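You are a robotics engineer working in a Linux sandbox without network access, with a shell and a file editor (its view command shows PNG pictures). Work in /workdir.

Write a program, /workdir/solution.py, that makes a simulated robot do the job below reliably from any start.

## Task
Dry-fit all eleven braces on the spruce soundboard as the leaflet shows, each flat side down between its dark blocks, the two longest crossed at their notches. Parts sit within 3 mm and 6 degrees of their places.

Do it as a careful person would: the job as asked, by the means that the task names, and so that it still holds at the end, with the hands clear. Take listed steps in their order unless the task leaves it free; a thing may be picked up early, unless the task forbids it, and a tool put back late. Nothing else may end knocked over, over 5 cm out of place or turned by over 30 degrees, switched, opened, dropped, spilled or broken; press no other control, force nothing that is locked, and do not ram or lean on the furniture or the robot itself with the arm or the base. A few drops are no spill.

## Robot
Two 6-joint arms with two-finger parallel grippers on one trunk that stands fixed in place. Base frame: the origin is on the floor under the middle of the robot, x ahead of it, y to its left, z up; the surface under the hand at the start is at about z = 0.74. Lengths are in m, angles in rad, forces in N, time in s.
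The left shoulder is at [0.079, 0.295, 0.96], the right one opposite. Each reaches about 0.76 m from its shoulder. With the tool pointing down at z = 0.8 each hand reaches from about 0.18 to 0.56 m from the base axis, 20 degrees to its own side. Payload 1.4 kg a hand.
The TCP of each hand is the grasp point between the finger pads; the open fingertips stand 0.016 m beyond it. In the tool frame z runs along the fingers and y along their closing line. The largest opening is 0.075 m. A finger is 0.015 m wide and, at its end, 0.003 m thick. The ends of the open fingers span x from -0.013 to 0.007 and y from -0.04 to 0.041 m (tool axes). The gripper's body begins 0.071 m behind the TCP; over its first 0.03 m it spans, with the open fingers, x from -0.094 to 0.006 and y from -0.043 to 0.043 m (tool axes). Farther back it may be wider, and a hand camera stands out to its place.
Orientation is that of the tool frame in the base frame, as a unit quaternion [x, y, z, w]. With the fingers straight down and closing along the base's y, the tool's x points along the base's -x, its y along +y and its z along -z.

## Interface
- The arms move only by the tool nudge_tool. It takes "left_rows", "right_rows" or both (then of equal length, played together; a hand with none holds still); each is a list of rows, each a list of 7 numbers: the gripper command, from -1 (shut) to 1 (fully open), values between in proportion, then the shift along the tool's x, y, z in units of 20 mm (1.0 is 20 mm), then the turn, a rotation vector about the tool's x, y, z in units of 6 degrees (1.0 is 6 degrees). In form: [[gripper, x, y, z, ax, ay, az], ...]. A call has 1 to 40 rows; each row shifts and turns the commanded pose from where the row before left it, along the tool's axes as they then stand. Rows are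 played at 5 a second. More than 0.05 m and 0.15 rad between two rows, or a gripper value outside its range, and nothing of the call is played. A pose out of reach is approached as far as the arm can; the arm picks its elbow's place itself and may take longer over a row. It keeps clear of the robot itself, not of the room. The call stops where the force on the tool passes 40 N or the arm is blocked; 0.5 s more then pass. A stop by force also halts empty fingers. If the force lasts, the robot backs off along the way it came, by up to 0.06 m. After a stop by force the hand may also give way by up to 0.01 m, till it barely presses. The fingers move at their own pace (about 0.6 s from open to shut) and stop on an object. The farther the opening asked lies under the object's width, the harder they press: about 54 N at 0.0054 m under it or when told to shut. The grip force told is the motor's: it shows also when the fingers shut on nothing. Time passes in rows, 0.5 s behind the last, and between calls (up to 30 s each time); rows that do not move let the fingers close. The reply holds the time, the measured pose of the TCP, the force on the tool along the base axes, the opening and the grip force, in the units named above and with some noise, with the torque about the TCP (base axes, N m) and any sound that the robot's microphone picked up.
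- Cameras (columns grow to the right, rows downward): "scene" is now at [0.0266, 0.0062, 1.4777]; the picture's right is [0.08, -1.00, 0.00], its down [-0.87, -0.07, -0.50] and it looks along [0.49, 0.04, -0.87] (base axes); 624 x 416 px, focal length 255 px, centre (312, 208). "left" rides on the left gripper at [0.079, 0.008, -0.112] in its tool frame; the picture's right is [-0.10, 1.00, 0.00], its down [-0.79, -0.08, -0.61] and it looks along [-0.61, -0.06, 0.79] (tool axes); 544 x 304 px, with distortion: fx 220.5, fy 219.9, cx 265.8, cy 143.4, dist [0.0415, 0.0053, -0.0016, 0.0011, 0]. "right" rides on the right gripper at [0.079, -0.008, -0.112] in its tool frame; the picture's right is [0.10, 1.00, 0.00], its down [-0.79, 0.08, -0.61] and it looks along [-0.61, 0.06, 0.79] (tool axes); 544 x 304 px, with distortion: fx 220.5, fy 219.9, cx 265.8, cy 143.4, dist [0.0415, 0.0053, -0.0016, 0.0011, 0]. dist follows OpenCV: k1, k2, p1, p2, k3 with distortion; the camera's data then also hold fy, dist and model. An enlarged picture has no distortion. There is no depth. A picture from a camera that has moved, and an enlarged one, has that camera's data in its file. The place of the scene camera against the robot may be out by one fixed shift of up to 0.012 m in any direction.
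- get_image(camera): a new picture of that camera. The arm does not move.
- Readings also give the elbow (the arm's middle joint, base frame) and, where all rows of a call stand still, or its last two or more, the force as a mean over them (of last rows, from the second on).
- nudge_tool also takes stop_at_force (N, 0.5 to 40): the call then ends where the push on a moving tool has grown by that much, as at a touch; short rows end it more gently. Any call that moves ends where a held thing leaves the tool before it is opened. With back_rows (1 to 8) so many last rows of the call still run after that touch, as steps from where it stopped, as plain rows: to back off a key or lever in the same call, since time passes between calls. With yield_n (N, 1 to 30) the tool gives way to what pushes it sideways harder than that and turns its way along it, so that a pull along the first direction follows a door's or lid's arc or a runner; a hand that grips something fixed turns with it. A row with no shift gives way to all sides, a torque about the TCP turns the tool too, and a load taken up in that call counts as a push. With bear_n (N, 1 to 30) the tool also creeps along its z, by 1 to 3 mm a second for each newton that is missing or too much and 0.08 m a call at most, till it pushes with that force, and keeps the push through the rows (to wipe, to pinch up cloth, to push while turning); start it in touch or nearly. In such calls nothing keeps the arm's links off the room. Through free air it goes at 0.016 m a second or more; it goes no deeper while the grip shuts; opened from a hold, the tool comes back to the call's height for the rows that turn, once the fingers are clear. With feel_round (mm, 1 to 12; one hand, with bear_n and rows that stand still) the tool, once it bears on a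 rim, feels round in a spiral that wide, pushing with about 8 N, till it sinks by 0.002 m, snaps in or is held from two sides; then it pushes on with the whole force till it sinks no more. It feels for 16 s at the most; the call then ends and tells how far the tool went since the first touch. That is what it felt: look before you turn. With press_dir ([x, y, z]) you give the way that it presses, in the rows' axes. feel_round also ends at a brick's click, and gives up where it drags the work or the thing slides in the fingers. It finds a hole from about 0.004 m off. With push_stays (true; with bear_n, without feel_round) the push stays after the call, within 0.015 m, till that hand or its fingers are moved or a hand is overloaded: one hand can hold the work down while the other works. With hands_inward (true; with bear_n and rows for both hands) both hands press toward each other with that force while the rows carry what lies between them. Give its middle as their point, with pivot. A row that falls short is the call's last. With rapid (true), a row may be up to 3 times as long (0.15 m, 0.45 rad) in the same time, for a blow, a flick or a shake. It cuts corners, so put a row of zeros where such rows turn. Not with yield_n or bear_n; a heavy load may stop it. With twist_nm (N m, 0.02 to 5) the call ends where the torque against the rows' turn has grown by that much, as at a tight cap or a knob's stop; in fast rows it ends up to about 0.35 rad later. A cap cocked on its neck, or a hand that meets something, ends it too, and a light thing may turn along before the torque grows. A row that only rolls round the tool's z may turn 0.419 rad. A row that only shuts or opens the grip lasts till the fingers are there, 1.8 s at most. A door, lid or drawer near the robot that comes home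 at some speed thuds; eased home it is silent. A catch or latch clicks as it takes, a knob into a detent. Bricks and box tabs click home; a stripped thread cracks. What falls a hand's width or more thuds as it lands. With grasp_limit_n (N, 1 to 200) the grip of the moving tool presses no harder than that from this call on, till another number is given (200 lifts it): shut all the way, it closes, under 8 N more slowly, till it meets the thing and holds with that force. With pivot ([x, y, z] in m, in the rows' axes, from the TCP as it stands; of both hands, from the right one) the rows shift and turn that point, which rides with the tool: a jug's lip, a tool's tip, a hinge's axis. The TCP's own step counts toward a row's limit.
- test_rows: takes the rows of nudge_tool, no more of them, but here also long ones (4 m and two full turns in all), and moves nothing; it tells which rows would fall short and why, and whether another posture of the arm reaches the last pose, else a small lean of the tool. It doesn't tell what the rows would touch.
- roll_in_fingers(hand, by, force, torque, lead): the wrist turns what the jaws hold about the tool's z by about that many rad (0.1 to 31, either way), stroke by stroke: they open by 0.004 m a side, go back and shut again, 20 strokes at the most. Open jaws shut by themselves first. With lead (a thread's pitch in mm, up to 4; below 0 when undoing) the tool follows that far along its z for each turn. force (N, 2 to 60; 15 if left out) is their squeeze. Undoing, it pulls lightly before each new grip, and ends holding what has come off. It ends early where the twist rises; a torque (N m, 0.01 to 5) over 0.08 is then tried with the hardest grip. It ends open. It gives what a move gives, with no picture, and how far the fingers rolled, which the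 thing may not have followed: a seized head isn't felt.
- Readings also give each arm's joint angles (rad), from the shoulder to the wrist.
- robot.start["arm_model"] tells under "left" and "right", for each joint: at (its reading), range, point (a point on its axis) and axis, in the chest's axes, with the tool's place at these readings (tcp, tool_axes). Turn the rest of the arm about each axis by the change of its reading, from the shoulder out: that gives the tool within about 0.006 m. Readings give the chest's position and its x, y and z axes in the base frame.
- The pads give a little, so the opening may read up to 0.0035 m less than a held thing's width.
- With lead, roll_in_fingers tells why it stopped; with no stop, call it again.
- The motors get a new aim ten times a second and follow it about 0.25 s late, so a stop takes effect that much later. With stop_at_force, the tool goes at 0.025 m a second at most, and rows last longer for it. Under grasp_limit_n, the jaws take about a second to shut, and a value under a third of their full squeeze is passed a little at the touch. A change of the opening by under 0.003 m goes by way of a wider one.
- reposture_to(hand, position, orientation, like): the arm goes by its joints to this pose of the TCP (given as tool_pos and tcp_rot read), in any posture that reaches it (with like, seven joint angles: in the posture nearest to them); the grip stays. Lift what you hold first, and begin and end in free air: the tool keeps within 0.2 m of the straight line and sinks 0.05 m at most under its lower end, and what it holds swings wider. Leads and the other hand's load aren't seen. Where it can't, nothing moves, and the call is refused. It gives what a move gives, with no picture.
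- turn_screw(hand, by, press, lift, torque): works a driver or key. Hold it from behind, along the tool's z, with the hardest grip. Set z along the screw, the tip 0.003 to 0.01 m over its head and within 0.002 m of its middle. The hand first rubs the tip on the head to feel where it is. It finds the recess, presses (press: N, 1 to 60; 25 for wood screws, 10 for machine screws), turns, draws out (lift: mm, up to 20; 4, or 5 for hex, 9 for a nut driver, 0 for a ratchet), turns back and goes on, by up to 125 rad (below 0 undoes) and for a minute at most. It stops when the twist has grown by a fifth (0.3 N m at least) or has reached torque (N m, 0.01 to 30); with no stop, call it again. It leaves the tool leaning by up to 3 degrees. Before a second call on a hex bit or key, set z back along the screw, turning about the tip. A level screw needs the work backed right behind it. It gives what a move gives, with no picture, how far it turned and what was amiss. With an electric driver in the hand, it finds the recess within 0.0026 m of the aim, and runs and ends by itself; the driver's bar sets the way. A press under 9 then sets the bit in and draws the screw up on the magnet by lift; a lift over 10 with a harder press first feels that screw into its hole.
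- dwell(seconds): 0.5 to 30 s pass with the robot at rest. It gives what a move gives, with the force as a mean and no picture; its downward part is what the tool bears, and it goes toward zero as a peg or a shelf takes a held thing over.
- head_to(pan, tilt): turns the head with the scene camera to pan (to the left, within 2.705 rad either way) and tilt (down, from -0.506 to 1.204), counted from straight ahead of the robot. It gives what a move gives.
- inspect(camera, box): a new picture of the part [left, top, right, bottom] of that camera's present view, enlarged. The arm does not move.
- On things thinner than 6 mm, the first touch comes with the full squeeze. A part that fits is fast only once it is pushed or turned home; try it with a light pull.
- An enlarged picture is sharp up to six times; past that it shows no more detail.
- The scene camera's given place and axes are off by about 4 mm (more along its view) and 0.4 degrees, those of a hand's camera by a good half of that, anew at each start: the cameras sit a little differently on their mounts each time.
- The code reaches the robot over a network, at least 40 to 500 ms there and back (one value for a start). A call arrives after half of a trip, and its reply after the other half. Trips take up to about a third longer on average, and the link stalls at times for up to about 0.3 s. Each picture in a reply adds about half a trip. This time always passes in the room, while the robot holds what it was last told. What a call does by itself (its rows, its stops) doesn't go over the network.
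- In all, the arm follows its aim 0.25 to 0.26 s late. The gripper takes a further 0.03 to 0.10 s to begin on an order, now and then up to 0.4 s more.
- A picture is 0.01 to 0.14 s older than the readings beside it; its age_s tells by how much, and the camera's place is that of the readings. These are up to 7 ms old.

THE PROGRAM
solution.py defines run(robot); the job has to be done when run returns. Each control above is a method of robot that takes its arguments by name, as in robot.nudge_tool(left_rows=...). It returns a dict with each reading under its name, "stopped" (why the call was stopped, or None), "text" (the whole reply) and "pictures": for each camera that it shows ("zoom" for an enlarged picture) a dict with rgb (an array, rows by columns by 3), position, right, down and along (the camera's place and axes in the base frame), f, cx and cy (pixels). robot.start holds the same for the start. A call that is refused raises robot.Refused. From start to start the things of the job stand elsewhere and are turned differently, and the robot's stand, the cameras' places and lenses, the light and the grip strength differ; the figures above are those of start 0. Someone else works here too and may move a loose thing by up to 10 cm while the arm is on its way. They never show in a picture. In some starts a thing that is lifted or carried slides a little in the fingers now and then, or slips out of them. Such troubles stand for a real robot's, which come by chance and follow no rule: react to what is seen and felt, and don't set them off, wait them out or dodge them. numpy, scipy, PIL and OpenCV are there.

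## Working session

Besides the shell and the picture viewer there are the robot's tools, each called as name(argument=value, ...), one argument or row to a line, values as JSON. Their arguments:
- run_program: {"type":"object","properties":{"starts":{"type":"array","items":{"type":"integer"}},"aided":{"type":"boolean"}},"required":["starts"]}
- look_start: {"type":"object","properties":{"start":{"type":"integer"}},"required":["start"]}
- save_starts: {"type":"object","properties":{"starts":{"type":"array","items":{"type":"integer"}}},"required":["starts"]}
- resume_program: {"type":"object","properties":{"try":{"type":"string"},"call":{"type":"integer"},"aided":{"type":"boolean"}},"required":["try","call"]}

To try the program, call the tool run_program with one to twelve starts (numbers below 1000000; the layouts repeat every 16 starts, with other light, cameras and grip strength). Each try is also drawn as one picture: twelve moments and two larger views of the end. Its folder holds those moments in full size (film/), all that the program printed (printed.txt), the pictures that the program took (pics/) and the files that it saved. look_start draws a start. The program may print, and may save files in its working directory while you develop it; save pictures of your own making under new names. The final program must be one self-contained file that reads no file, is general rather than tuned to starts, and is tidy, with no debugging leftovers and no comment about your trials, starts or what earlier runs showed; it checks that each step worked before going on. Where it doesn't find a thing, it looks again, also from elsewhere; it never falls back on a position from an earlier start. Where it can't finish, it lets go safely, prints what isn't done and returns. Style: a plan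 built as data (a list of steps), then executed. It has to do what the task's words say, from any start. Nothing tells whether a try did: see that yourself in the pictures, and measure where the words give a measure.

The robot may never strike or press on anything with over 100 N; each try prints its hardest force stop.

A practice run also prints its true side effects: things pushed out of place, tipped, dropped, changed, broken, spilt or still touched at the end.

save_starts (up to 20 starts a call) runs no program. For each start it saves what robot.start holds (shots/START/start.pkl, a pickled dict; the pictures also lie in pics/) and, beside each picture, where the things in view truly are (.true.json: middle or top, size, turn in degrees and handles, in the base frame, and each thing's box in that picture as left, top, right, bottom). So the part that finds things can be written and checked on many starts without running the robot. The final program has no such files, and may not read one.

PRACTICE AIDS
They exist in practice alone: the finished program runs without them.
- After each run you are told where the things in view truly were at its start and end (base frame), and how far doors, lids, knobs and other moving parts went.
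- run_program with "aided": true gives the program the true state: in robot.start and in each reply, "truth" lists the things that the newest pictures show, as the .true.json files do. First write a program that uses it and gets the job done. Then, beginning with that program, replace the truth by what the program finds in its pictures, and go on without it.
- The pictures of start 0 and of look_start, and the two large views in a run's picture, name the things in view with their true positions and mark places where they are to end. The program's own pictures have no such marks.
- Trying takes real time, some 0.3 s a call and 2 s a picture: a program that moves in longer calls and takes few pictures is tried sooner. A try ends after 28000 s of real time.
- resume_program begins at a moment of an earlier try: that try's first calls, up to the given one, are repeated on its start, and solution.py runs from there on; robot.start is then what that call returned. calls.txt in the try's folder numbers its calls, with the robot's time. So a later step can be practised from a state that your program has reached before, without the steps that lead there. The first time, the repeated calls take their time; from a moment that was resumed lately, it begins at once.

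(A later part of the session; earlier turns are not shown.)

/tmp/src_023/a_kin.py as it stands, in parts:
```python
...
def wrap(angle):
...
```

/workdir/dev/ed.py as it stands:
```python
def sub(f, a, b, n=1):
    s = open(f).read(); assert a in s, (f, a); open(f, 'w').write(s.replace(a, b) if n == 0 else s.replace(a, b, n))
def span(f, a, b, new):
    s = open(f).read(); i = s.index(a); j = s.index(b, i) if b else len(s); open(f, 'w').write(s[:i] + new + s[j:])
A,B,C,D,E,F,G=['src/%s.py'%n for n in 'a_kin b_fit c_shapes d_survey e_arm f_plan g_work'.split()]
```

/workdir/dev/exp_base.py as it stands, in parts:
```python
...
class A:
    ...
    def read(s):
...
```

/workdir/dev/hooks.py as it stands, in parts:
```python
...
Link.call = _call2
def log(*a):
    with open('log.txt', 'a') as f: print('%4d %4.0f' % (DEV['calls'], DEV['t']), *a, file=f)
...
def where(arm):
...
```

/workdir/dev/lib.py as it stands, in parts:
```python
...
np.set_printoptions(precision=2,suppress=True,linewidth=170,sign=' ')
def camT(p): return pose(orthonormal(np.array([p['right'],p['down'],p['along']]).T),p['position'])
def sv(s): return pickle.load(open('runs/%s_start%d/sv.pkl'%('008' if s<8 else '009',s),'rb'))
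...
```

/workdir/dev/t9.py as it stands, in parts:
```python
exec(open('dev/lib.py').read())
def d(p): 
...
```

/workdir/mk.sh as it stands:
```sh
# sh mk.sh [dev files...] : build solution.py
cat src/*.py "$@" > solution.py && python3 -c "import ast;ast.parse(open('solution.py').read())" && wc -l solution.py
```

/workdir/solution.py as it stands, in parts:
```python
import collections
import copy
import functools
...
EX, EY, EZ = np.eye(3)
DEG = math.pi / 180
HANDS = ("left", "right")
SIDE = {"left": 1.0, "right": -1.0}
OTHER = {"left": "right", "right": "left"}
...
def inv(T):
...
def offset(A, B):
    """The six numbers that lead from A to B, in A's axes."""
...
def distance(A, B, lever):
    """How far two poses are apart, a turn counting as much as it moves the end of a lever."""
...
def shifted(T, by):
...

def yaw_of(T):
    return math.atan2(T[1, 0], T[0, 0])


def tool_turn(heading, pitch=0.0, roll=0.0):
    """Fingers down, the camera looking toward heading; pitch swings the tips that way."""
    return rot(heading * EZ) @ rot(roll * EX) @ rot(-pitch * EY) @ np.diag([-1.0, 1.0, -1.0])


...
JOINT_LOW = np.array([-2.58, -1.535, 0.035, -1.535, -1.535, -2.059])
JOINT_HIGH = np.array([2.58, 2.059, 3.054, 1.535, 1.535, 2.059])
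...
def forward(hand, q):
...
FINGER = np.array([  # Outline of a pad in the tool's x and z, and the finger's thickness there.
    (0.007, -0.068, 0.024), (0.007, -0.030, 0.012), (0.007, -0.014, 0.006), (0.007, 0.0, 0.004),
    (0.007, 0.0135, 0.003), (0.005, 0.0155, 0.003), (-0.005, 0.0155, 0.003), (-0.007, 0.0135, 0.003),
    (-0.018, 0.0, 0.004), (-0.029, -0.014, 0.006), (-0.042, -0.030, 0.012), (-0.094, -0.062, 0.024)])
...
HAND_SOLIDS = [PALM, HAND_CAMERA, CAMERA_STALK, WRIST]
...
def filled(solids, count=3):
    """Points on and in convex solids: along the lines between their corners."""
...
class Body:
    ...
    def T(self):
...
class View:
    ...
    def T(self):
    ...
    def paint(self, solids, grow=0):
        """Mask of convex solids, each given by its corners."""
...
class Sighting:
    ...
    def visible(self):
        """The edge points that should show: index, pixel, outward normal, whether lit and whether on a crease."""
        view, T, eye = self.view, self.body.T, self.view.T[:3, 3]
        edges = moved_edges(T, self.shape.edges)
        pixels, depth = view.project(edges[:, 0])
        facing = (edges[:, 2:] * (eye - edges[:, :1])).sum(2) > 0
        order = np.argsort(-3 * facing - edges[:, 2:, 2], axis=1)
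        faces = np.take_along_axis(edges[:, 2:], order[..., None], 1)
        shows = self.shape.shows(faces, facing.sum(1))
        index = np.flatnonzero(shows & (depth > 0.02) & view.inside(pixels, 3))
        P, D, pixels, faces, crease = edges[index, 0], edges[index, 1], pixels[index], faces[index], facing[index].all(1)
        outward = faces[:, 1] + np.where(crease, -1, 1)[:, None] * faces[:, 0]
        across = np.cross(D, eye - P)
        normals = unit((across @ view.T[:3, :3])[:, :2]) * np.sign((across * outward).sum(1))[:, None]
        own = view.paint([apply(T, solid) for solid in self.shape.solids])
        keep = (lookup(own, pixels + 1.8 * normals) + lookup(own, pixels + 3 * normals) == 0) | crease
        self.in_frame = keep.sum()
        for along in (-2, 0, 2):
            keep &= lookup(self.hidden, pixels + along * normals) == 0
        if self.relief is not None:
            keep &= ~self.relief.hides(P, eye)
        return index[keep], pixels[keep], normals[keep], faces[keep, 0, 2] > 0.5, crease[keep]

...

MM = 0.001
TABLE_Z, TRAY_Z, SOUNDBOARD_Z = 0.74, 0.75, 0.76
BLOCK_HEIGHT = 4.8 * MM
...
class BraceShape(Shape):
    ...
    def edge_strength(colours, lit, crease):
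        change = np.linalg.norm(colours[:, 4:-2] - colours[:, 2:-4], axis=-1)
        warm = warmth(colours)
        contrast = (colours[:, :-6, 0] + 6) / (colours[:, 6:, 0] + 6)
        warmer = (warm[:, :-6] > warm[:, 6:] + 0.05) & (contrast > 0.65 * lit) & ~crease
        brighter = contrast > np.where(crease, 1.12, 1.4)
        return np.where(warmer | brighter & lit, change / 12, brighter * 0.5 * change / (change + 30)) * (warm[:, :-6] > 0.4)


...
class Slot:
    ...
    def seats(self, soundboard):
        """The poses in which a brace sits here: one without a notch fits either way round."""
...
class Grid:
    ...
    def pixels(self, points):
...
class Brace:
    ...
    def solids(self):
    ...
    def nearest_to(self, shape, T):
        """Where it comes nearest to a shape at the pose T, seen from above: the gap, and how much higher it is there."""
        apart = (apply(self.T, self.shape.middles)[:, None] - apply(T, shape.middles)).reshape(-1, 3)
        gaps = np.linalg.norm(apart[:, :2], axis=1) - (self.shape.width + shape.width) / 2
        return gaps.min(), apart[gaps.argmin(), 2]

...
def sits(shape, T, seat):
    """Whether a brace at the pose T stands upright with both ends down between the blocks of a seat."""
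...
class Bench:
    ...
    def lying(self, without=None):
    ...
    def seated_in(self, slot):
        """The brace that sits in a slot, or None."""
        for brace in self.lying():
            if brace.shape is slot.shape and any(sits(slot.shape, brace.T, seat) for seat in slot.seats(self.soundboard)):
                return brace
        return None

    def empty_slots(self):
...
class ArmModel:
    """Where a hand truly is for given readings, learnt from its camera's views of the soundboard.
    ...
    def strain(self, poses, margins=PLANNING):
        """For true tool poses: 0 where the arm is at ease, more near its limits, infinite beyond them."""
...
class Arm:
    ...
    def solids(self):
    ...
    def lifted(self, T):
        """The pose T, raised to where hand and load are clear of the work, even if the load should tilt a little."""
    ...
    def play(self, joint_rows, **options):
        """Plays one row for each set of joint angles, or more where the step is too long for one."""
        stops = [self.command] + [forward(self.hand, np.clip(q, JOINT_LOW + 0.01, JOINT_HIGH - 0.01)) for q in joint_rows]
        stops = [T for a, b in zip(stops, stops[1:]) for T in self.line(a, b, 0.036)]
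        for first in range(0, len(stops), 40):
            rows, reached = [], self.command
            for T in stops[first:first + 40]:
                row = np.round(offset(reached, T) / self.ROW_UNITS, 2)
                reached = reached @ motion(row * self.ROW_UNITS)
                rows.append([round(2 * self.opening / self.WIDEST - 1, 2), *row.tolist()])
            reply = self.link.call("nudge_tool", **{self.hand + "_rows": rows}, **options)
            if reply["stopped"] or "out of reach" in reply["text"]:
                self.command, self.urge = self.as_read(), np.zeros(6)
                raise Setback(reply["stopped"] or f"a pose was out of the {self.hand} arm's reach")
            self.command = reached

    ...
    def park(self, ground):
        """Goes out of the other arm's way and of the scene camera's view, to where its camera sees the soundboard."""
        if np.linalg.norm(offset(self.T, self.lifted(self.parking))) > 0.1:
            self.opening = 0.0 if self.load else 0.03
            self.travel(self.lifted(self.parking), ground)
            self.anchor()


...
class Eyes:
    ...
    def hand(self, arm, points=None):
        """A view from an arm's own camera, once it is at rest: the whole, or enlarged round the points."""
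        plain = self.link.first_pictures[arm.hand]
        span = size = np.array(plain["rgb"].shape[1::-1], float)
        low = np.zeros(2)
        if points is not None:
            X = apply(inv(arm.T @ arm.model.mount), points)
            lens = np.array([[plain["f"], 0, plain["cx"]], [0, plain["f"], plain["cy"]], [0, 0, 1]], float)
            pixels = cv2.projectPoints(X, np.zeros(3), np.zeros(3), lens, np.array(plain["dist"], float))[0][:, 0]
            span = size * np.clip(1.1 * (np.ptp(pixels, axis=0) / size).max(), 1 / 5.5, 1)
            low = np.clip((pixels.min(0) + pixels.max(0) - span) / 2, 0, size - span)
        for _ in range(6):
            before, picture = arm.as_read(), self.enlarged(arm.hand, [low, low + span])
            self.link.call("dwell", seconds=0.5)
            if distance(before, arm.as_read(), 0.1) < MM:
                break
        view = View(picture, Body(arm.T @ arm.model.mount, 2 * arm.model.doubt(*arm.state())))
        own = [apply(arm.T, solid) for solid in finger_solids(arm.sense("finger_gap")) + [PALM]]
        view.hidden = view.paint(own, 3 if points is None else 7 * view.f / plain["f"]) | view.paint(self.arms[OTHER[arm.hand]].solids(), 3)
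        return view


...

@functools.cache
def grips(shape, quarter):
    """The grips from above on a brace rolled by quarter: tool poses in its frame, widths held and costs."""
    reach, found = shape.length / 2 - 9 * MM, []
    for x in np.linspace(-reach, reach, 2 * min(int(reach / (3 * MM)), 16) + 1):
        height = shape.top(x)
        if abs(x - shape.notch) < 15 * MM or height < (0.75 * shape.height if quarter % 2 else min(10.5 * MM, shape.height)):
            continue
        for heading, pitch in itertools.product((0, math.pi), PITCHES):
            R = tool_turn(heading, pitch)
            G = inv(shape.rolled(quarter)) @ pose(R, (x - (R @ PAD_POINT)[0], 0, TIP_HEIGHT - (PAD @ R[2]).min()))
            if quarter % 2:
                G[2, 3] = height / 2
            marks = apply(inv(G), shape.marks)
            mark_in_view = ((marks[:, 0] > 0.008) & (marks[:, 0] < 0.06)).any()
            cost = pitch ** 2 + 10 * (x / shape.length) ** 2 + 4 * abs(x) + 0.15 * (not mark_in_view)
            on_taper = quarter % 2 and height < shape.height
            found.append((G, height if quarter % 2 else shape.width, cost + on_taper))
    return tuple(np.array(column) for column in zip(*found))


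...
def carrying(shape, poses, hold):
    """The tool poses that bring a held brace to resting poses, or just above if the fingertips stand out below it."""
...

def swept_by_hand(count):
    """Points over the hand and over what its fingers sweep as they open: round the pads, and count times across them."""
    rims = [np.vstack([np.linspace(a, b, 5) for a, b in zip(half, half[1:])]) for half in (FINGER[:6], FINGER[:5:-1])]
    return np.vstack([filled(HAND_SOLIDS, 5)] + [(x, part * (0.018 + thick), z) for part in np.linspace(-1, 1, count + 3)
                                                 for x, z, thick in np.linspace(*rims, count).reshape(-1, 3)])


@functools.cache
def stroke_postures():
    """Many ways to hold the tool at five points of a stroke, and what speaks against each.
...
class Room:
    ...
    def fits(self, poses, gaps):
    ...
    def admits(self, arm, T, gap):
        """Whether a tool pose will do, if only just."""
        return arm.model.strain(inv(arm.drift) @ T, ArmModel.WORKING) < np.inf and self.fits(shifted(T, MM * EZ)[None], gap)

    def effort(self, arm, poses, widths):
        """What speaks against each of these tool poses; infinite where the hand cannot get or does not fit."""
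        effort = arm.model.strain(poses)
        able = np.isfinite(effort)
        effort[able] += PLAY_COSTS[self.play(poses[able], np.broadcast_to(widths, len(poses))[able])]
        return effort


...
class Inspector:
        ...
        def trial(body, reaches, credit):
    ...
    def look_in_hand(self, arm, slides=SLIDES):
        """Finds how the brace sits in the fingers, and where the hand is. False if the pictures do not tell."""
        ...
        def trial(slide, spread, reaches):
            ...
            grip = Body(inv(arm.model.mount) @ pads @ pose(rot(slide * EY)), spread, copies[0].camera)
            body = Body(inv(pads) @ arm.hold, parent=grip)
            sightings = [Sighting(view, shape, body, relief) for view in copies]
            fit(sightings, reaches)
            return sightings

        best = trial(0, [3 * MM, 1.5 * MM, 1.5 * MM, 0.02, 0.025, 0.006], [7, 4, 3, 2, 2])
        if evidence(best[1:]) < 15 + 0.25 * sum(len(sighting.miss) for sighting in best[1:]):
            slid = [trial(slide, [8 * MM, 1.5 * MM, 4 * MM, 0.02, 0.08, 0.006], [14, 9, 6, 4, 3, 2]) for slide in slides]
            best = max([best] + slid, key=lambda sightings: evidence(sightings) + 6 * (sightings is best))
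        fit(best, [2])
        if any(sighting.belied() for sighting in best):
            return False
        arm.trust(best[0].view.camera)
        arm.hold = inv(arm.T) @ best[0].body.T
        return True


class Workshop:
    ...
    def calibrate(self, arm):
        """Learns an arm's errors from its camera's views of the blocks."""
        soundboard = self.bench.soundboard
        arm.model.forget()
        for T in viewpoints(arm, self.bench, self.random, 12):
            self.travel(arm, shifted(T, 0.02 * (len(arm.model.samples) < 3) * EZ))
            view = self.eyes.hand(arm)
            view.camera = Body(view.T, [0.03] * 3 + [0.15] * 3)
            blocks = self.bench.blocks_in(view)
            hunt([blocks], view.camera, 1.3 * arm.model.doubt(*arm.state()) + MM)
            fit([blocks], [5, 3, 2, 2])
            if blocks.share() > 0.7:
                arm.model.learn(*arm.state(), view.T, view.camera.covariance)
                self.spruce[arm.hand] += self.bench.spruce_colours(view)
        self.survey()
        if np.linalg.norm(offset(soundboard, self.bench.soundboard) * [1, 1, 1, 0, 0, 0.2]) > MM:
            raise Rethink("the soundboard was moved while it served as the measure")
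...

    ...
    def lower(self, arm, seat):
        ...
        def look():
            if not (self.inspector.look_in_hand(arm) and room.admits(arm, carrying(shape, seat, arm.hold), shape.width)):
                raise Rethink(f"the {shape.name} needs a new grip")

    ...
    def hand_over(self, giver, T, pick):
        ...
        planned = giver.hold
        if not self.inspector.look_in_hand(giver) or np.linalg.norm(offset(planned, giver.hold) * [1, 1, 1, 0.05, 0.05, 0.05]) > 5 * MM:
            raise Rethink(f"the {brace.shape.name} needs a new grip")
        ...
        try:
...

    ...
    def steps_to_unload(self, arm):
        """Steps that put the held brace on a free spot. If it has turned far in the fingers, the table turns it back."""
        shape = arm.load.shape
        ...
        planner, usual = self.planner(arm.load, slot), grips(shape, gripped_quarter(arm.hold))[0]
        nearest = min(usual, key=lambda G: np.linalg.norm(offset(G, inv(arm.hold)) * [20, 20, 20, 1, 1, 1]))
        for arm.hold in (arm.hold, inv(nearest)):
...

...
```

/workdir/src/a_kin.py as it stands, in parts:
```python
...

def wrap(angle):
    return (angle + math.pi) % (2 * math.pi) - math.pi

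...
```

```bash
cd /workdir && cat > /tmp/e3.py <<'E'
exec(open('dev/ed.py').read())
span(A,'def yaw_of(T):','def tool_turn','')
sub(A,'import collections\n','''"""Dry-fits the eleven braces of a guitar kit on its soundboard.

The soundboard's dark blocks are the yardstick: by them the program finds the board, learns the errors of its cameras
and arms, and tells where a hand is. Braces are found by fitting their shapes to the edges in the pictures.
The job is a list of steps (see run). For each brace the Planner draws up a further list, such as pick up, hand over,
insert; the Workshop executes it, checks each step, and after a setback goes on from a fresh look at the table.
"""
import collections
''')
sub(A,'DEG = math.pi / 180\n','MM, DEG = 0.001, math.pi / 180\n')
sub(C,'MM = 0.001\n','')
sub('dev/hooks.py','def log(*a):','def yaw_of(T): return math.atan2(T[1, 0], T[0, 0])\ndef log(*a):')
sub('dev/lib.py','def camT(p)','def yaw_of(T): return math.atan2(T[1, 0], T[0, 0])\ndef camT(p)')
sub(B,'''        P, D, pixels, faces, crease = edges[index, 0], edges[index, 1], pixels[index], faces[index], facing[index].all(1)
''','''        P, D, pixels, faces = edges[index, 0], edges[index, 1], pixels[index], faces[index]
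        crease = facing[index].all(1)
''')
sub(C,'''        return np.where(warmer | brighter & lit, change / 12, brighter * 0.5 * change / (change + 30)) * (warm[:, :-6] > 0.4)
''','''        strength = np.where(warmer | brighter & lit, change / 12, brighter * 0.5 * change / (change + 30))
        return strength * (warm[:, :-6] > 0.4)
''')
sub(D,'Where it comes nearest to a shape at the pose T, seen from above: the gap, and how much higher it is there.','Where it comes nearest to a shape at the pose T, seen from above: the gap, and how much higher it is.')
sub(D,'''        for brace in self.lying():
            if brace.shape is slot.shape and any(sits(slot.shape, brace.T, seat) for seat in slot.seats(self.soundboard)):
                return brace
        return None
''','''        return next((brace for brace in self.lying() if brace.shape is slot.shape
                     and any(sits(slot.shape, brace.T, seat) for seat in slot.seats(self.soundboard))), None)
''')
sub(E,'''        stops = [self.command] + [forward(self.hand, np.clip(q, JOINT_LOW + 0.01, JOINT_HIGH - 0.01)) for q in joint_rows]
''','''        joint_rows = np.clip(joint_rows, JOINT_LOW + 0.01, JOINT_HIGH - 0.01)
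        stops = [self.command] + [forward(self.hand, q) for q in joint_rows]
''')
sub(E,'''        view.hidden = view.paint(own, 3 if points is None else 7 * view.f / plain["f"]) | view.paint(self.arms[OTHER[arm.hand]].solids(), 3)
''','''        view.hidden = view.paint(own, 3 if points is None else 7 * view.f / plain["f"])
        view.hidden |= view.paint(self.arms[OTHER[arm.hand]].solids(), 3)
''')
sub(F,'''    reach, found = shape.length / 2 - 9 * MM, []
''','''    reach, found = shape.length / 2 - 9 * MM, []
    least_height = 0.75 * shape.height if quarter % 2 else min(10.5 * MM, shape.height)
''')
sub(F,'height < (0.75 * shape.height if quarter % 2 else min(10.5 * MM, shape.height)):','height < least_height:')
span(F,'def swept_by_hand','@functools.cache\ndef stroke_postures','''def swept_by_hand(count):
    """Points over the hand and over what its fingers sweep as they open, count of them across each pad."""
    rims = [np.vstack([np.linspace(a, b, 5) for a, b in zip(half, half[1:])]) for half in (FINGER[:6], FINGER[:5:-1])]
    fingers = [(x, part * (0.018 + thick), z) for part in np.linspace(-1, 1, count + 3)
               for x, z, thick in np.linspace(*rims, count).reshape(-1, 3)]
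    return np.vstack([filled(HAND_SOLIDS, 5), fingers])


''')
sub(F,'''        effort = arm.model.strain(poses)
        able = np.isfinite(effort)
''','''        effort = arm.model.strain(poses)
        able = np.isfinite(effort)
''')
sub(F,'''        return arm.model.strain(inv(arm.drift) @ T, ArmModel.WORKING) < np.inf and self.fits(shifted(T, MM * EZ)[None], gap)
''','''        in_reach = arm.model.strain(inv(arm.drift) @ T, ArmModel.WORKING) < np.inf
        return in_reach and self.fits(shifted(T, MM * EZ)[None], gap)[0]
''')
sub(G,'''            slid = [trial(slide, [8 * MM, 1.5 * MM, 4 * MM, 0.02, 0.08, 0.006], [14, 9, 6, 4, 3, 2]) for slide in slides]
''','''            wide = [8 * MM, 1.5 * MM, 4 * MM, 0.02, 0.08, 0.006]
            slid = [trial(slide, wide, [14, 9, 6, 4, 3, 2]) for slide in slides]
''')
sub(G,'''            if not (self.inspector.look_in_hand(arm) and room.admits(arm, carrying(shape, seat, arm.hold), shape.width)):
''','''            seen = self.inspector.look_in_hand(arm)
            if not (seen and room.admits(arm, carrying(shape, seat, arm.hold), shape.width)):
''')
sub(G,'np.linalg.norm(offset(planned, giver.hold) * [1, 1, 1, 0.05, 0.05, 0.05]) > 5 * MM','distance(planned, giver.hold, 0.05) > 5 * MM')
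sub(G,'np.linalg.norm(offset(soundboard, self.bench.soundboard) * [1, 1, 1, 0, 0, 0.2]) > MM','distance(soundboard, self.bench.soundboard, 0.2) > MM')
sub(G,'np.linalg.norm(offset(G, inv(arm.hold)) * [20, 20, 20, 1, 1, 1])','distance(G, inv(arm.hold), 0.05)')
sub(G,'Steps that put the held brace on a free spot. If it has turned far in the fingers, the table turns it back.','Steps that put the held brace on a free spot. If it has turned in the fingers, the table turns it back.')
sub(E,'np.linalg.norm(offset(self.T, self.lifted(self.parking))) > 0.1','distance(self.T, self.lifted(self.parking), 1.0) > 0.1')
for f in (B,C,D):
    s=open(f).read(); open(f,'w').write('\n\n'+s.lstrip('\n'))
E
python3 /tmp/e3.py; sh mk.sh; awk 'length>120{print FILENAME":"FNR": "length}' src/*.py; python3 - <<'E'
import ast,re,collections
s=open('/workdir/solution.py').read();t=ast.parse(s)
names=[n.name for n in ast.walk(t) if isinstance(n,(ast.FunctionDef,ast.ClassDef))]
names+=[x.id for n in ast.walk(t) if isinstance(n,ast.Assign) for tg in n.targets for x in ast.walk(tg) if isinstance(x,ast.Name) and x.id.isupper()]
names+=[x.attr for n in ast.walk(t) if isinstance(n,ast.Assign) for tg in n.targets for x in ast.walk(tg) if isinstance(x,ast.Attribute)]
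print([n for n in set(names) if len(re.findall(r'\b%s\b'%n,s))<2])
E
python3 -m pyflakes solution.py 2>&1 | head; sh mk.sh dev/hooks.py; cp -r src /tmp/src_024
```

```text
2387 solution.py
['wrap', '__doc__']
python3.13: No module named pyflakes
2491 solution.py
```

```bash
cd /workdir && python3 - <<'E'
exec(open('dev/ed.py').read())
span(A,'def wrap(angle):','def tool_turn','')
E
sh mk.sh dev/hooks.py; rm -rf /tmp/src_024; cp -r src /tmp/src_024; grep -n -m3 -E '^ *(420|421|422)\b' runs/023_start44/calls.txt | cut -c1-150
```

```text
2487 solution.py
420:420 920.2 s inspect
421:421 920.4 s inspect
422:422 920.7 s inspect
```

run_program(
  starts=[85,60,67,40,25,42,29,30,32,20,101,39],
)

```text
start 85: the program ran to its end; ended at 1749 s after 927 calls; force stops 2, the hardest at 40 N; side effects: none; picture: runs/024_start85/film.png
truly, at the start (base frame, m): long cross brace middle [0.5, 0.389, 0.758], turned 0.0 degrees; thick shoulder bar middle [0.39, 0.534, 0.748], turned -9.0 degrees; short finger brace middle [0.373, 0.437, 0.756], turned -178.0 degrees; short tone bar middle [0.766, 0.442, 0.746], turned -77.0 degrees; long finger brace middle [0.478, 0.472, 0.756], turned 22.0 degrees; long finger brace middle [0.388, 0.485, 0.756], turned 0.0 degrees; short cross brace middle [0.505, -0.198, 0.758], turned 2.0 degrees; long tone bar middle [0.694, -0.244, 0.755], turned -20.0 degrees; short finger brace middle [0.394, -0.228, 0.756], turned 175.0 degrees; medium tone bar middle [0.434, -0.366, 0.753], turned -66.0 degrees; flat neck graft middle [0.572, -0.334, 0.75], turned 171.0 degrees; spruce soundboard middle [0.505, 0.1, 0.752], turned -90.0 degrees; black brace board middle [0.507, -0.246, 0.747], turned -88.0 degrees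; grey brace board middle [0.5, 0.437, 0.747], turned -90.0 degrees
truly, at the end (base frame, m): long cross brace middle [0.479, 0.082, 0.768], turned -135.0 degrees; thick shoulder bar middle [0.506, 0.248, 0.768], turned 0.0 degrees; short finger brace middle [0.4, 0.045, 0.766], turned 135.0 degrees; short tone bar middle [0.523, -0.086, 0.766], turned 8.0 degrees; long finger brace middle [0.429, 0.084, 0.766], turned -45.0 degrees; long finger brace middle [0.579, 0.084, 0.766], turned 45.0 degrees; short cross brace middle [0.524, 0.089, 0.768], turned -45.0 degrees; long tone bar middle [0.496, -0.013, 0.767], turned 8.0 degrees; short finger brace middle [0.609, 0.044, 0.766], turned -135.0 degrees; medium tone bar middle [0.525, -0.05, 0.767], turned 8.0 degrees; flat neck graft middle [0.505, 0.288, 0.764], turned 0.0 degrees; grey brace board middle [0.501, 0.435, 0.747], turned -90.0 degrees
setback: the flat neck graft lies otherwise than it seemed
setback: the flat neck graft lies otherwise than it seemed
setback: the flat neck graft lies otherwise than it seemed
setback: stopped in row 12 (left hand): the force on the tool passed its limit at 40 N (the readings are from after the stop); the commanded pose is now the measured one
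setback: stopped in row 22 (left hand): the force on the tool passed its limit at 40 N (the readings are from after the stop); the commanded pose is now the measured one
All eleven braces sit between their blocks.
end 1747.0 real 1855 cpu 127

start 60: the program ran to its end; ended at 2209 s after 970 calls; force stops 0; side effects: none; picture: runs/024_start60/film.png
truly, at the start (base frame, m): long cross brace middle [0.486, 0.238, 0.758], turned 0.0 degrees; thick shoulder bar middle [0.378, 0.201, 0.746], turned 0.0 degrees; short finger brace middle [0.371, 0.285, 0.756], turned 0.0 degrees; short tone bar middle [0.39, 0.395, 0.746], turned -18.0 degrees; long finger brace middle [0.476, 0.334, 0.756], turned 0.0 degrees; long finger brace middle [0.374, 0.333, 0.756], turned 0.0 degrees; short cross brace middle [0.531, -0.358, 0.758], turned -5.0 degrees; long tone bar middle [0.588, -0.412, 0.757], turned -5.0 degrees; short finger brace middle [0.422, -0.396, 0.756], turned -5.0 degrees; medium tone bar middle [0.367, -0.487, 0.743], turned 135.0 degrees; flat neck graft middle [0.399, -0.305, 0.744], turned -179.0 degrees; grey brace board middle [0.486, 0.286, 0.747], turned -90.0 degrees; spruce soundboard middle [0.505, -0.05, 0.752], turned -90.0 degrees; black brace board middle [0.526, -0.406, 0.747], turned -95.0 degrees
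truly, at the end (base frame, m): long cross brace middle [0.479, -0.068, 0.768], turned -135.0 degrees; thick shoulder bar middle [0.505, 0.098, 0.768], turned -180.0 degrees; short finger brace middle [0.401, -0.107, 0.766], turned -45.0 degrees; short tone bar middle [0.525, -0.236, 0.766], turned -172.0 degrees; long finger brace middle [0.43, -0.066, 0.766], turned -45.0 degrees; long finger brace middle [0.579, -0.067, 0.766], turned -135.0 degrees; short cross brace middle [0.524, -0.062, 0.768], turned -45.0 degrees; long tone bar middle [0.497, -0.163, 0.767], turned 8.0 degrees; short finger brace middle [0.609, -0.107, 0.766], turned 45.0 degrees; medium tone bar middle [0.525, -0.2, 0.767], turned -172.0 degrees; flat neck graft middle [0.505, 0.138, 0.764], turned 0.0 degrees; black brace board middle [0.526, -0.406, 0.747], turned -95.0 degrees
setback: something holds up the right hand
All eleven braces sit between their blocks.
end 2203.3 real 2139 cpu 130

start 67: the program ran to its end; ended at 2389 s after 1081 calls; force stops 0; side effects: none; picture: runs/024_start67/film.png
truly, at the start (base frame, m): long cross brace middle [0.546, 0.32, 0.758], turned 1.0 degrees; thick shoulder bar middle [0.664, 0.508, 0.748], turned -168.0 degrees; short finger brace middle [0.453, 0.358, 0.756], turned -118.0 degrees; short tone bar middle [0.405, 0.569, 0.746], turned -135.0 degrees; long finger brace middle [0.534, 0.416, 0.756], turned 1.0 degrees; long finger brace middle [0.432, 0.414, 0.756], turned 1.0 degrees; short cross brace middle [0.55, -0.239, 0.758], turned 0.0 degrees; long tone bar middle [0.55, -0.192, 0.747], turned 0.0 degrees; short finger brace middle [0.445, -0.287, 0.756], turned 0.0 degrees; medium tone bar middle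 [0.601, -0.432, 0.747], turned 42.0 degrees; flat neck graft middle [0.45, -0.428, 0.744], turned 80.0 degrees; grey brace board middle [0.545, 0.368, 0.747], turned -89.0 degrees; black brace board middle [0.55, -0.287, 0.747], turned -90.0 degrees
truly, at the end (base frame, m): long cross brace middle [0.529, 0.032, 0.768], turned -135.0 degrees; thick shoulder bar middle [0.554, 0.199, 0.768], turned -180.0 degrees; short finger brace middle [0.451, -0.007, 0.766], turned -45.0 degrees; short tone bar middle [0.574, -0.136, 0.766], turned 8.0 degrees; long finger brace middle [0.479, 0.034, 0.766], turned -45.0 degrees; long finger brace middle [0.629, 0.034, 0.766], turned -135.0 degrees; short cross brace middle [0.574, 0.039, 0.768], turned -45.0 degrees; long tone bar middle [0.547, -0.063, 0.767], turned 8.0 degrees; short finger brace middle [0.659, -0.006, 0.766], turned 45.0 degrees; medium tone bar middle [0.574, -0.1, 0.767], turned 8.0 degrees; flat neck graft middle [0.555, 0.238, 0.764], turned 0.0 degrees
setback: the fingers did not get hold of the flat neck graft
setback: the short finger brace needs a new grip
setback: the short finger brace needs a new grip
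All eleven braces sit between their blocks.
end 2383.2 real 2299 cpu 144

start 40: the program ran to its end; ended at 2121 s after 1060 calls; force stops 0; side effects: none; picture: runs/024_start40/film.png
truly, at the start (base frame, m): long cross brace middle [0.5, 0.289, 0.758], turned 0.0 degrees; thick shoulder bar middle [0.491, 0.449, 0.748], turned 161.0 degrees; short finger brace middle [0.4, 0.322, 0.756], turned -34.0 degrees; short tone bar middle [0.609, 0.337, 0.756], turned -148.0 degrees; long finger brace middle [0.49, 0.385, 0.756], turned 0.0 degrees; long finger brace middle [0.409, 0.369, 0.756], turned 178.0 degrees; short cross brace middle [0.506, -0.288, 0.758], turned -2.0 degrees; long tone bar middle [0.411, -0.25, 0.743], turned 178.0 degrees; short finger brace middle [0.35, -0.339, 0.756], turned 160.0 degrees; medium tone bar middle [0.612, -0.374, 0.757], turned -157.0 degrees; flat neck graft middle [0.405, -0.439, 0.751], turned 80.0 degrees; spruce soundboard middle [0.505, 0.0, 0.752], turned -90.0 degrees; grey brace board middle [0.5, 0.337, 0.747], turned -90.0 degrees; black brace board middle [0.505, -0.336, 0.747], turned -92.0 degrees
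truly, at the end (base frame, m): long cross brace middle [0.48, -0.018, 0.768], turned -135.0 degrees; thick shoulder bar middle [0.505, 0.148, 0.768], turned 180.0 degrees; short finger brace middle [0.401, -0.057, 0.766], turned -45.0 degrees; short tone bar middle [0.524, -0.186, 0.766], turned 8.0 degrees; long finger brace middle [0.579, -0.017, 0.766], turned -135.0 degrees; long finger brace middle [0.431, -0.017, 0.766], turned 135.0 degrees; short cross brace middle [0.524, -0.012, 0.768], turned -45.0 degrees; long tone bar middle [0.496, -0.113, 0.767], turned 8.0 degrees; short finger brace middle [0.608, -0.057, 0.766], turned -135.0 degrees; medium tone bar middle [0.525, -0.15, 0.767], turned -172.0 degrees; flat neck graft middle [0.506, 0.188, 0.764], turned 180.0 degrees; black brace board middle [0.505, -0.336, 0.747], turned -92.0 degrees; grey brace board middle [0.5, 0.332, 0.747], turned -89.0 degrees
setback: the flat neck graft lies otherwise than it seemed
setback: the fingers did not get hold of the long finger brace
All eleven braces sit between their blocks.
end 2119.0 real 2400 cpu 149

start 25: the program ran to its end; ended at 1556 s after 790 calls; force stops 0; side effects: none; picture: runs/024_start25/film.png
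truly, at the start (base frame, m): long cross brace middle [0.4, 0.239, 0.758], turned 0.0 degrees; thick shoulder bar middle [0.499, 0.382, 0.757], turned -94.0 degrees; short finger brace middle [0.285, 0.287, 0.756], turned 0.0 degrees; short tone bar middle [0.353, 0.444, 0.746], turned -144.0 degrees; long finger brace middle [0.39, 0.335, 0.756], turned 0.0 degrees; long finger brace middle [0.288, 0.335, 0.756], turned 0.0 degrees; short cross brace middle [0.417, -0.319, 0.758], turned 1.0 degrees; long tone bar middle [0.57, -0.432, 0.757], turned 159.0 degrees; short finger brace middle [0.312, -0.368, 0.756], turned 1.0 degrees; medium tone bar middle [0.496, -0.532, 0.747], turned -158.0 degrees; flat neck graft middle [0.272, -0.454, 0.753], turned 48.0 degrees; black brace board middle [0.417, -0.367, 0.747], turned -89.0 degrees; spruce soundboard middle [0.405, -0.05, 0.752], turned -90.0 degrees; grey brace board middle [0.4, 0.287, 0.747], turned -90.0 degrees
truly, at the end (base frame, m): long cross brace middle [0.38, -0.068, 0.768], turned -135.0 degrees; thick shoulder bar middle [0.405, 0.098, 0.768], turned -180.0 degrees; short finger brace middle [0.302, -0.107, 0.766], turned -45.0 degrees; short tone bar middle [0.424, -0.236, 0.766], turned 8.0 degrees; long finger brace middle [0.33, -0.066, 0.766], turned -45.0 degrees; long finger brace middle [0.48, -0.066, 0.766], turned -135.0 degrees; short cross brace middle [0.424, -0.062, 0.768], turned -45.0 degrees; long tone bar middle [0.396, -0.163, 0.767], turned -172.0 degrees; short finger brace middle [0.508, -0.107, 0.766], turned 45.0 degrees; medium tone bar middle [0.425, -0.2, 0.767], turned -172.0 degrees; flat neck graft middle [0.406, 0.138, 0.764], turned 180.0 degrees; black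 brace board middle [0.417, -0.367, 0.747], turned -89.0 degrees; grey brace board middle [0.4, 0.287, 0.747], turned -90.0 degrees
All eleven braces sit between their blocks.
end 1551.6 real 1672 cpu 88

start 42: the program ran to its end; ended at 1607 s after 855 calls; force stops 0; side effects: none; picture: runs/024_start42/film.png
truly, at the start (base frame, m): long cross brace middle [0.454, 0.356, 0.758], turned 11.0 degrees; thick shoulder bar middle [0.496, 0.413, 0.758], turned 11.0 degrees; short finger brace middle [0.332, 0.382, 0.756], turned 11.0 degrees; short tone bar middle [0.538, 0.542, 0.752], turned -58.0 degrees; long finger brace middle [0.426, 0.448, 0.756], turned 11.0 degrees; long finger brace middle [0.326, 0.429, 0.756], turned 11.0 degrees; short cross brace middle [0.45, -0.239, 0.758], turned 0.0 degrees; long tone bar middle [0.466, -0.195, 0.747], turned -180.0 degrees; short finger brace middle [0.319, -0.296, 0.756], turned 154.0 degrees; medium tone bar middle [0.35, -0.411, 0.747], turned -42.0 degrees; flat neck graft middle [0.53, -0.408, 0.744], turned -164.0 degrees; spruce soundboard middle [0.455, 0.05, 0.752], turned -90.0 degrees; grey brace board middle [0.445, 0.403, 0.747], turned -79.0 degrees; black brace board middle [0.45, -0.287, 0.747], turned -90.0 degrees
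truly, at the end (base frame, m): long cross brace middle [0.429, 0.032, 0.768], turned -135.0 degrees; thick shoulder bar middle [0.456, 0.198, 0.768], turned 0.0 degrees; short finger brace middle [0.558, -0.007, 0.766], turned -135.0 degrees; short tone bar middle [0.474, -0.136, 0.766], turned 8.0 degrees; long finger brace middle [0.529, 0.033, 0.766], turned -135.0 degrees; long finger brace middle [0.38, 0.034, 0.766], turned -45.0 degrees; short cross brace middle [0.474, 0.038, 0.768], turned -45.0 degrees; long tone bar middle [0.448, -0.063, 0.767], turned -172.0 degrees; short finger brace middle [0.351, -0.006, 0.766], turned -45.0 degrees; medium tone bar middle [0.476, -0.1, 0.767], turned 8.0 degrees; flat neck graft middle [0.456, 0.238, 0.764], turned 0.0 degrees; grey brace board middle [0.445, 0.403, 0.747], turned -79.0 degrees; black brace board middle [0.45, -0.287, 0.747], turned -90.0 degrees
setback: the short cross brace needs a new grip
setback: the chosen grip on the short tone bar does not fit
All eleven braces sit between their blocks.
end 1605.0 real 1726 cpu 94

start 29: the program ran to its end; ended at 1748 s after 919 calls; force stops 0; side effects: none; picture: runs/024_start29/film.png
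truly, at the start (base frame, m): long cross brace middle [0.438, 0.302, 0.758], turned 3.0 degrees; thick shoulder bar middle [0.487, 0.352, 0.758], turned 3.0 degrees; short finger brace middle [0.331, 0.359, 0.756], turned 176.0 degrees; short tone bar middle [0.582, 0.429, 0.756], turned -7.0 degrees; long finger brace middle [0.423, 0.397, 0.756], turned 3.0 degrees; long finger brace middle [0.321, 0.392, 0.756], turned 3.0 degrees; short cross brace middle [0.449, -0.28, 0.758], turned 0.0 degrees; long tone bar middle [0.572, -0.389, 0.757], turned 137.0 degrees; short finger brace middle [0.344, -0.329, 0.756], turned 0.0 degrees; medium tone bar middle [0.467, -0.483, 0.747], turned 0.0 degrees; flat neck graft middle [0.301, -0.45, 0.75], turned -80.0 degrees; spruce soundboard middle [0.455, 0.0, 0.752], turned -90.0 degrees; grey brace board middle [0.435, 0.35, 0.747], turned -87.0 degrees; black brace board middle [0.449, -0.328, 0.747], turned -90.0 degrees
truly, at the end (base frame, m): long cross brace middle [0.43, -0.018, 0.768], turned -135.0 degrees; thick shoulder bar middle [0.455, 0.148, 0.768], turned 0.0 degrees; short finger brace middle [0.35, -0.056, 0.766], turned 135.0 degrees; short tone bar middle [0.475, -0.186, 0.766], turned -172.0 degrees; long finger brace middle [0.38, -0.016, 0.766], turned -45.0 degrees; long finger brace middle [0.529, -0.017, 0.766], turned -135.0 degrees; short cross brace middle [0.474, -0.012, 0.768], turned -45.0 degrees; long tone bar middle [0.447, -0.113, 0.767], turned -172.0 degrees; short finger brace middle [0.558, -0.057, 0.766], turned 45.0 degrees; medium tone bar middle [0.476, -0.15, 0.767], turned 8.0 degrees; flat neck graft middle [0.456, 0.188, 0.764], turned 180.0 degrees; grey brace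 board middle [0.435, 0.349, 0.747], turned -87.0 degrees; black brace board middle [0.449, -0.328, 0.747], turned -90.0 degrees
setback: the long finger brace needs a new grip
All eleven braces sit between their blocks.
end 1745.0 real 1856 cpu 100

start 30: the program ran to its end; ended at 1811 s after 797 calls; force stops 0; side effects: none; picture: runs/024_start30/film.png
truly, at the start (base frame, m): long cross brace middle [0.452, 0.38, 0.758], turned -1.0 degrees; thick shoulder bar middle [0.505, 0.427, 0.758], turned -1.0 degrees; short finger brace middle [0.338, 0.43, 0.756], turned -1.0 degrees; short tone bar middle [0.521, 0.587, 0.746], turned 19.0 degrees; long finger brace middle [0.444, 0.476, 0.756], turned -1.0 degrees; long finger brace middle [0.342, 0.478, 0.756], turned -1.0 degrees; short cross brace middle [0.447, -0.181, 0.758], turned -1.0 degrees; long tone bar middle [0.508, -0.23, 0.757], turned -1.0 degrees; short finger brace middle [0.329, -0.241, 0.756], turned -153.0 degrees; medium tone bar middle [0.52, -0.363, 0.747], turned -38.0 degrees; flat neck graft middle [0.344, -0.356, 0.744], turned 27.0 degrees; grey brace board middle [0.453, 0.428, 0.747], turned -91.0 degrees; black brace board middle [0.446, -0.229, 0.747], turned -91.0 degrees; blue patch lead middle [0.588, -0.65, 0.743]
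truly, at the end (base frame, m): long cross brace middle [0.43, 0.082, 0.768], turned -135.0 degrees; thick shoulder bar middle [0.454, 0.249, 0.768], turned 0.0 degrees; short finger brace middle [0.558, 0.043, 0.766], turned 45.0 degrees; short tone bar middle [0.474, -0.086, 0.766], turned 8.0 degrees; long finger brace middle [0.381, 0.083, 0.766], turned -45.0 degrees; long finger brace middle [0.529, 0.083, 0.766], turned -135.0 degrees; short cross brace middle [0.474, 0.089, 0.768], turned -45.0 degrees; long tone bar middle [0.447, -0.013, 0.767], turned 8.0 degrees; short finger brace middle [0.351, 0.043, 0.766], turned 135.0 degrees; medium tone bar middle [0.475, -0.05, 0.767], turned 8.0 degrees; flat neck graft middle [0.456, 0.288, 0.764], turned -180.0 degrees; grey brace board middle [0.453, 0.428, 0.747], turned -91.0 degrees
All eleven braces sit between their blocks.
end 1803.9 real 1845 cpu 90

start 32: the program ran to its end; ended at 1475 s after 789 calls; force stops 0; side effects: none; picture: runs/024_start32/film.png
truly, at the start (base frame, m): long cross brace middle [0.404, 0.364, 0.758], turned -5.0 degrees; thick shoulder bar middle [0.46, 0.407, 0.758], turned -5.0 degrees; short finger brace middle [0.293, 0.423, 0.756], turned -5.0 degrees; short tone bar middle [0.357, 0.528, 0.752], turned 84.0 degrees; long finger brace middle [0.402, 0.461, 0.756], turned -5.0 degrees; long finger brace middle [0.301, 0.47, 0.756], turned -5.0 degrees; short cross brace middle [0.387, -0.232, 0.758], turned -163.0 degrees; long tone bar middle [0.425, -0.423, 0.747], turned 152.0 degrees; short finger brace middle [0.295, -0.287, 0.756], turned 0.0 degrees; medium tone bar middle [0.59, -0.281, 0.753], turned 120.0 degrees; flat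 neck graft middle [0.312, -0.335, 0.754], turned 0.0 degrees; spruce soundboard middle [0.405, 0.05, 0.752], turned -90.0 degrees; grey brace board middle [0.408, 0.412, 0.747], turned -95.0 degrees; black brace board middle [0.4, -0.287, 0.747], turned -90.0 degrees
truly, at the end (base frame, m): long cross brace middle [0.379, 0.032, 0.768], turned -135.0 degrees; thick shoulder bar middle [0.405, 0.198, 0.768], turned 0.0 degrees; short finger brace middle [0.302, -0.007, 0.766], turned -45.0 degrees; short tone bar middle [0.424, -0.136, 0.766], turned 8.0 degrees; long finger brace middle [0.479, 0.034, 0.766], turned -135.0 degrees; long finger brace middle [0.33, 0.035, 0.766], turned -45.0 degrees; short cross brace middle [0.424, 0.038, 0.768], turned -45.0 degrees; long tone bar middle [0.398, -0.063, 0.767], turned -172.0 degrees; short finger brace middle [0.509, -0.007, 0.766], turned 45.0 degrees; medium tone bar middle [0.425, -0.1, 0.767], turned 8.0 degrees; flat neck graft middle [0.405, 0.238, 0.764], turned -180.0 degrees; grey brace board middle [0.408, 0.412, 0.747], turned -95.0 degrees; black brace board middle [0.4, -0.287, 0.747], turned -90.0 degrees; blue patch lead middle [0.538, -0.7, 0.743]
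All eleven braces sit between their blocks.
end 1472.1 real 1685 cpu 89

start 20: the program ran to its end; ended at 1679 s after 876 calls; force stops 0; side effects: none; picture: runs/024_start20/film.png
truly, at the start (base frame, m): long cross brace middle [0.44, 0.281, 0.758], turned -4.0 degrees; thick shoulder bar middle [0.495, 0.325, 0.758], turned -4.0 degrees; short finger brace middle [0.342, 0.321, 0.756], turned 163.0 degrees; short tone bar middle [0.281, 0.428, 0.746], turned 68.0 degrees; long finger brace middle [0.437, 0.378, 0.756], turned -4.0 degrees; long finger brace middle [0.34, 0.399, 0.756], turned 97.0 degrees; short cross brace middle [0.45, -0.289, 0.758], turned 0.0 degrees; long tone bar middle [0.512, -0.337, 0.757], turned 0.0 degrees; short finger brace middle [0.383, -0.327, 0.756], turned -150.0 degrees; medium tone bar middle [0.585, -0.432, 0.755], turned -73.0 degrees; flat neck graft middle [0.354, -0.446, 0.744], turned -177.0 degrees; spruce soundboard middle [0.455, 0.0, 0.752], turned -90.0 degrees; grey brace board middle [0.443, 0.329, 0.747], turned -94.0 degrees; black brace board middle [0.45, -0.337, 0.747], turned -90.0 degrees
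truly, at the end (base frame, m): long cross brace middle [0.429, -0.018, 0.768], turned -135.0 degrees; thick shoulder bar middle [0.456, 0.148, 0.768], turned 0.0 degrees; short finger brace middle [0.351, -0.057, 0.766], turned -45.0 degrees; short tone bar middle [0.475, -0.186, 0.766], turned -172.0 degrees; long finger brace middle [0.381, -0.017, 0.766], turned -45.0 degrees; long finger brace middle [0.529, -0.017, 0.766], turned -135.0 degrees; short cross brace middle [0.474, -0.012, 0.768], turned -45.0 degrees; long tone bar middle [0.448, -0.113, 0.767], turned 8.0 degrees; short finger brace middle [0.558, -0.057, 0.766], turned -135.0 degrees; medium tone bar middle [0.475, -0.15, 0.767], turned 8.0 degrees; flat neck graft middle [0.456, 0.188, 0.764], turned 0.0 degrees; black brace board middle [0.45, -0.337, 0.747], turned -90.0 degrees; grey brace board middle [0.443, 0.329, 0.747], turned -94.0 degrees
setback: the short finger brace needs a new grip
All eleven braces sit between their blocks.
end 1676.5 real 1859 cpu 96

start 101: the program ran to its end; ended at 2014 s after 1068 calls; force stops 2, the hardest at 40 N; side effects: none; picture: runs/024_start101/film.png
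truly, at the start (base frame, m): long cross brace middle [0.5, 0.389, 0.758], turned 0.0 degrees; thick shoulder bar middle [0.39, 0.534, 0.748], turned -9.0 degrees; short finger brace middle [0.373, 0.437, 0.756], turned -178.0 degrees; short tone bar middle [0.766, 0.442, 0.746], turned -77.0 degrees; long finger brace middle [0.478, 0.472, 0.756], turned 22.0 degrees; long finger brace middle [0.388, 0.485, 0.756], turned 0.0 degrees; short cross brace middle [0.505, -0.198, 0.758], turned 2.0 degrees; long tone bar middle [0.694, -0.244, 0.755], turned -20.0 degrees; short finger brace middle [0.394, -0.228, 0.756], turned 175.0 degrees; medium tone bar middle [0.434, -0.366, 0.753], turned -66.0 degrees; flat neck graft middle [0.572, -0.334, 0.75], turned 171.0 degrees; grey brace board middle [0.5, 0.437, 0.747], turned -90.0 degrees; black brace board middle [0.507, -0.246, 0.747], turned -88.0 degrees
truly, at the end (base frame, m): long cross brace middle [0.479, 0.082, 0.768], turned -135.0 degrees; thick shoulder bar middle [0.506, 0.248, 0.768], turned 0.0 degrees; short finger brace middle [0.401, 0.044, 0.766], turned 135.0 degrees; short tone bar middle [0.523, -0.086, 0.766], turned 8.0 degrees; long finger brace middle [0.431, 0.083, 0.766], turned -45.0 degrees; long finger brace middle [0.579, 0.083, 0.766], turned 45.0 degrees; short cross brace middle [0.524, 0.089, 0.768], turned -45.0 degrees; long tone bar middle [0.497, -0.013, 0.767], turned 8.0 degrees; short finger brace middle [0.609, 0.043, 0.766], turned -135.0 degrees; medium tone bar middle [0.525, -0.05, 0.767], turned 8.0 degrees; flat neck graft middle [0.506, 0.288, 0.764], turned 0.0 degrees; grey brace board middle [0.5, 0.437, 0.747], turned -90.0 degrees
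setback: the short tone bar lies otherwise than it seemed
setback: stopped in row 11 (left hand): the force on the tool passed its limit at 40 N (the readings are from after the stop); the commanded pose is now the measured one
setback: stopped in row 8 (left hand): the force on the tool passed its limit at 40 N (the readings are from after the stop); the commanded pose is now the measured one
setback: something holds up the right hand
All eleven braces sit between their blocks.
end 2012.0 real 2134 cpu 146

start 39: the program ran to its end; ended at 1870 s after 1014 calls; force stops 0; side effects: none; picture: runs/024_start39/film.png
truly, at the start (base frame, m): long cross brace middle [0.5, 0.342, 0.758], turned 10.0 degrees; thick shoulder bar middle [0.543, 0.399, 0.758], turned 10.0 degrees; short finger brace middle [0.378, 0.37, 0.756], turned 10.0 degrees; short tone bar middle [0.647, 0.491, 0.746], turned -57.0 degrees; long finger brace middle [0.488, 0.415, 0.753], turned 22.0 degrees; long finger brace middle [0.373, 0.418, 0.756], turned 10.0 degrees; short cross brace middle [0.483, -0.225, 0.758], turned -3.0 degrees; long tone bar middle [0.542, -0.276, 0.757], turned -3.0 degrees; short finger brace middle [0.375, -0.268, 0.756], turned -3.0 degrees; medium tone bar middle [0.391, -0.419, 0.747], turned 137.0 degrees; flat neck graft middle [0.556, -0.444, 0.744], turned 63.0 degrees; grey brace board middle [0.492, 0.39, 0.747], turned -80.0 degrees; black brace board middle [0.48, -0.273, 0.747], turned -93.0 degrees
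truly, at the end (base frame, m): long cross brace middle [0.48, 0.032, 0.768], turned -135.0 degrees; thick shoulder bar middle [0.504, 0.198, 0.768], turned 0.0 degrees; short finger brace middle [0.401, -0.007, 0.766], turned -45.0 degrees; short tone bar middle [0.524, -0.136, 0.766], turned -172.0 degrees; long finger brace middle [0.43, 0.034, 0.766], turned -45.0 degrees; long finger brace middle [0.579, 0.034, 0.766], turned -135.0 degrees; short cross brace middle [0.524, 0.039, 0.768], turned -45.0 degrees; long tone bar middle [0.496, -0.063, 0.767], turned 8.0 degrees; short finger brace middle [0.61, -0.005, 0.766], turned 45.0 degrees; medium tone bar middle [0.525, -0.1, 0.767], turned -172.0 degrees; flat neck graft middle [0.505, 0.238, 0.764], turned -180.0 degrees; grey brace board middle [0.492, 0.389, 0.747], turned -80.0 degrees
setback: the flat neck graft does not lie where it was
setback: the flat neck graft does not lie where it was
setback: the flat neck graft does not lie where it was
setback: stopped in row 9 (left hand): the held thing left the tool; the commanded pose is now the measured one
setback: the short tone bar lies otherwise than it seemed
All eleven braces sit between their blocks.
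end 1868.2 real 1955 cpu 148
```

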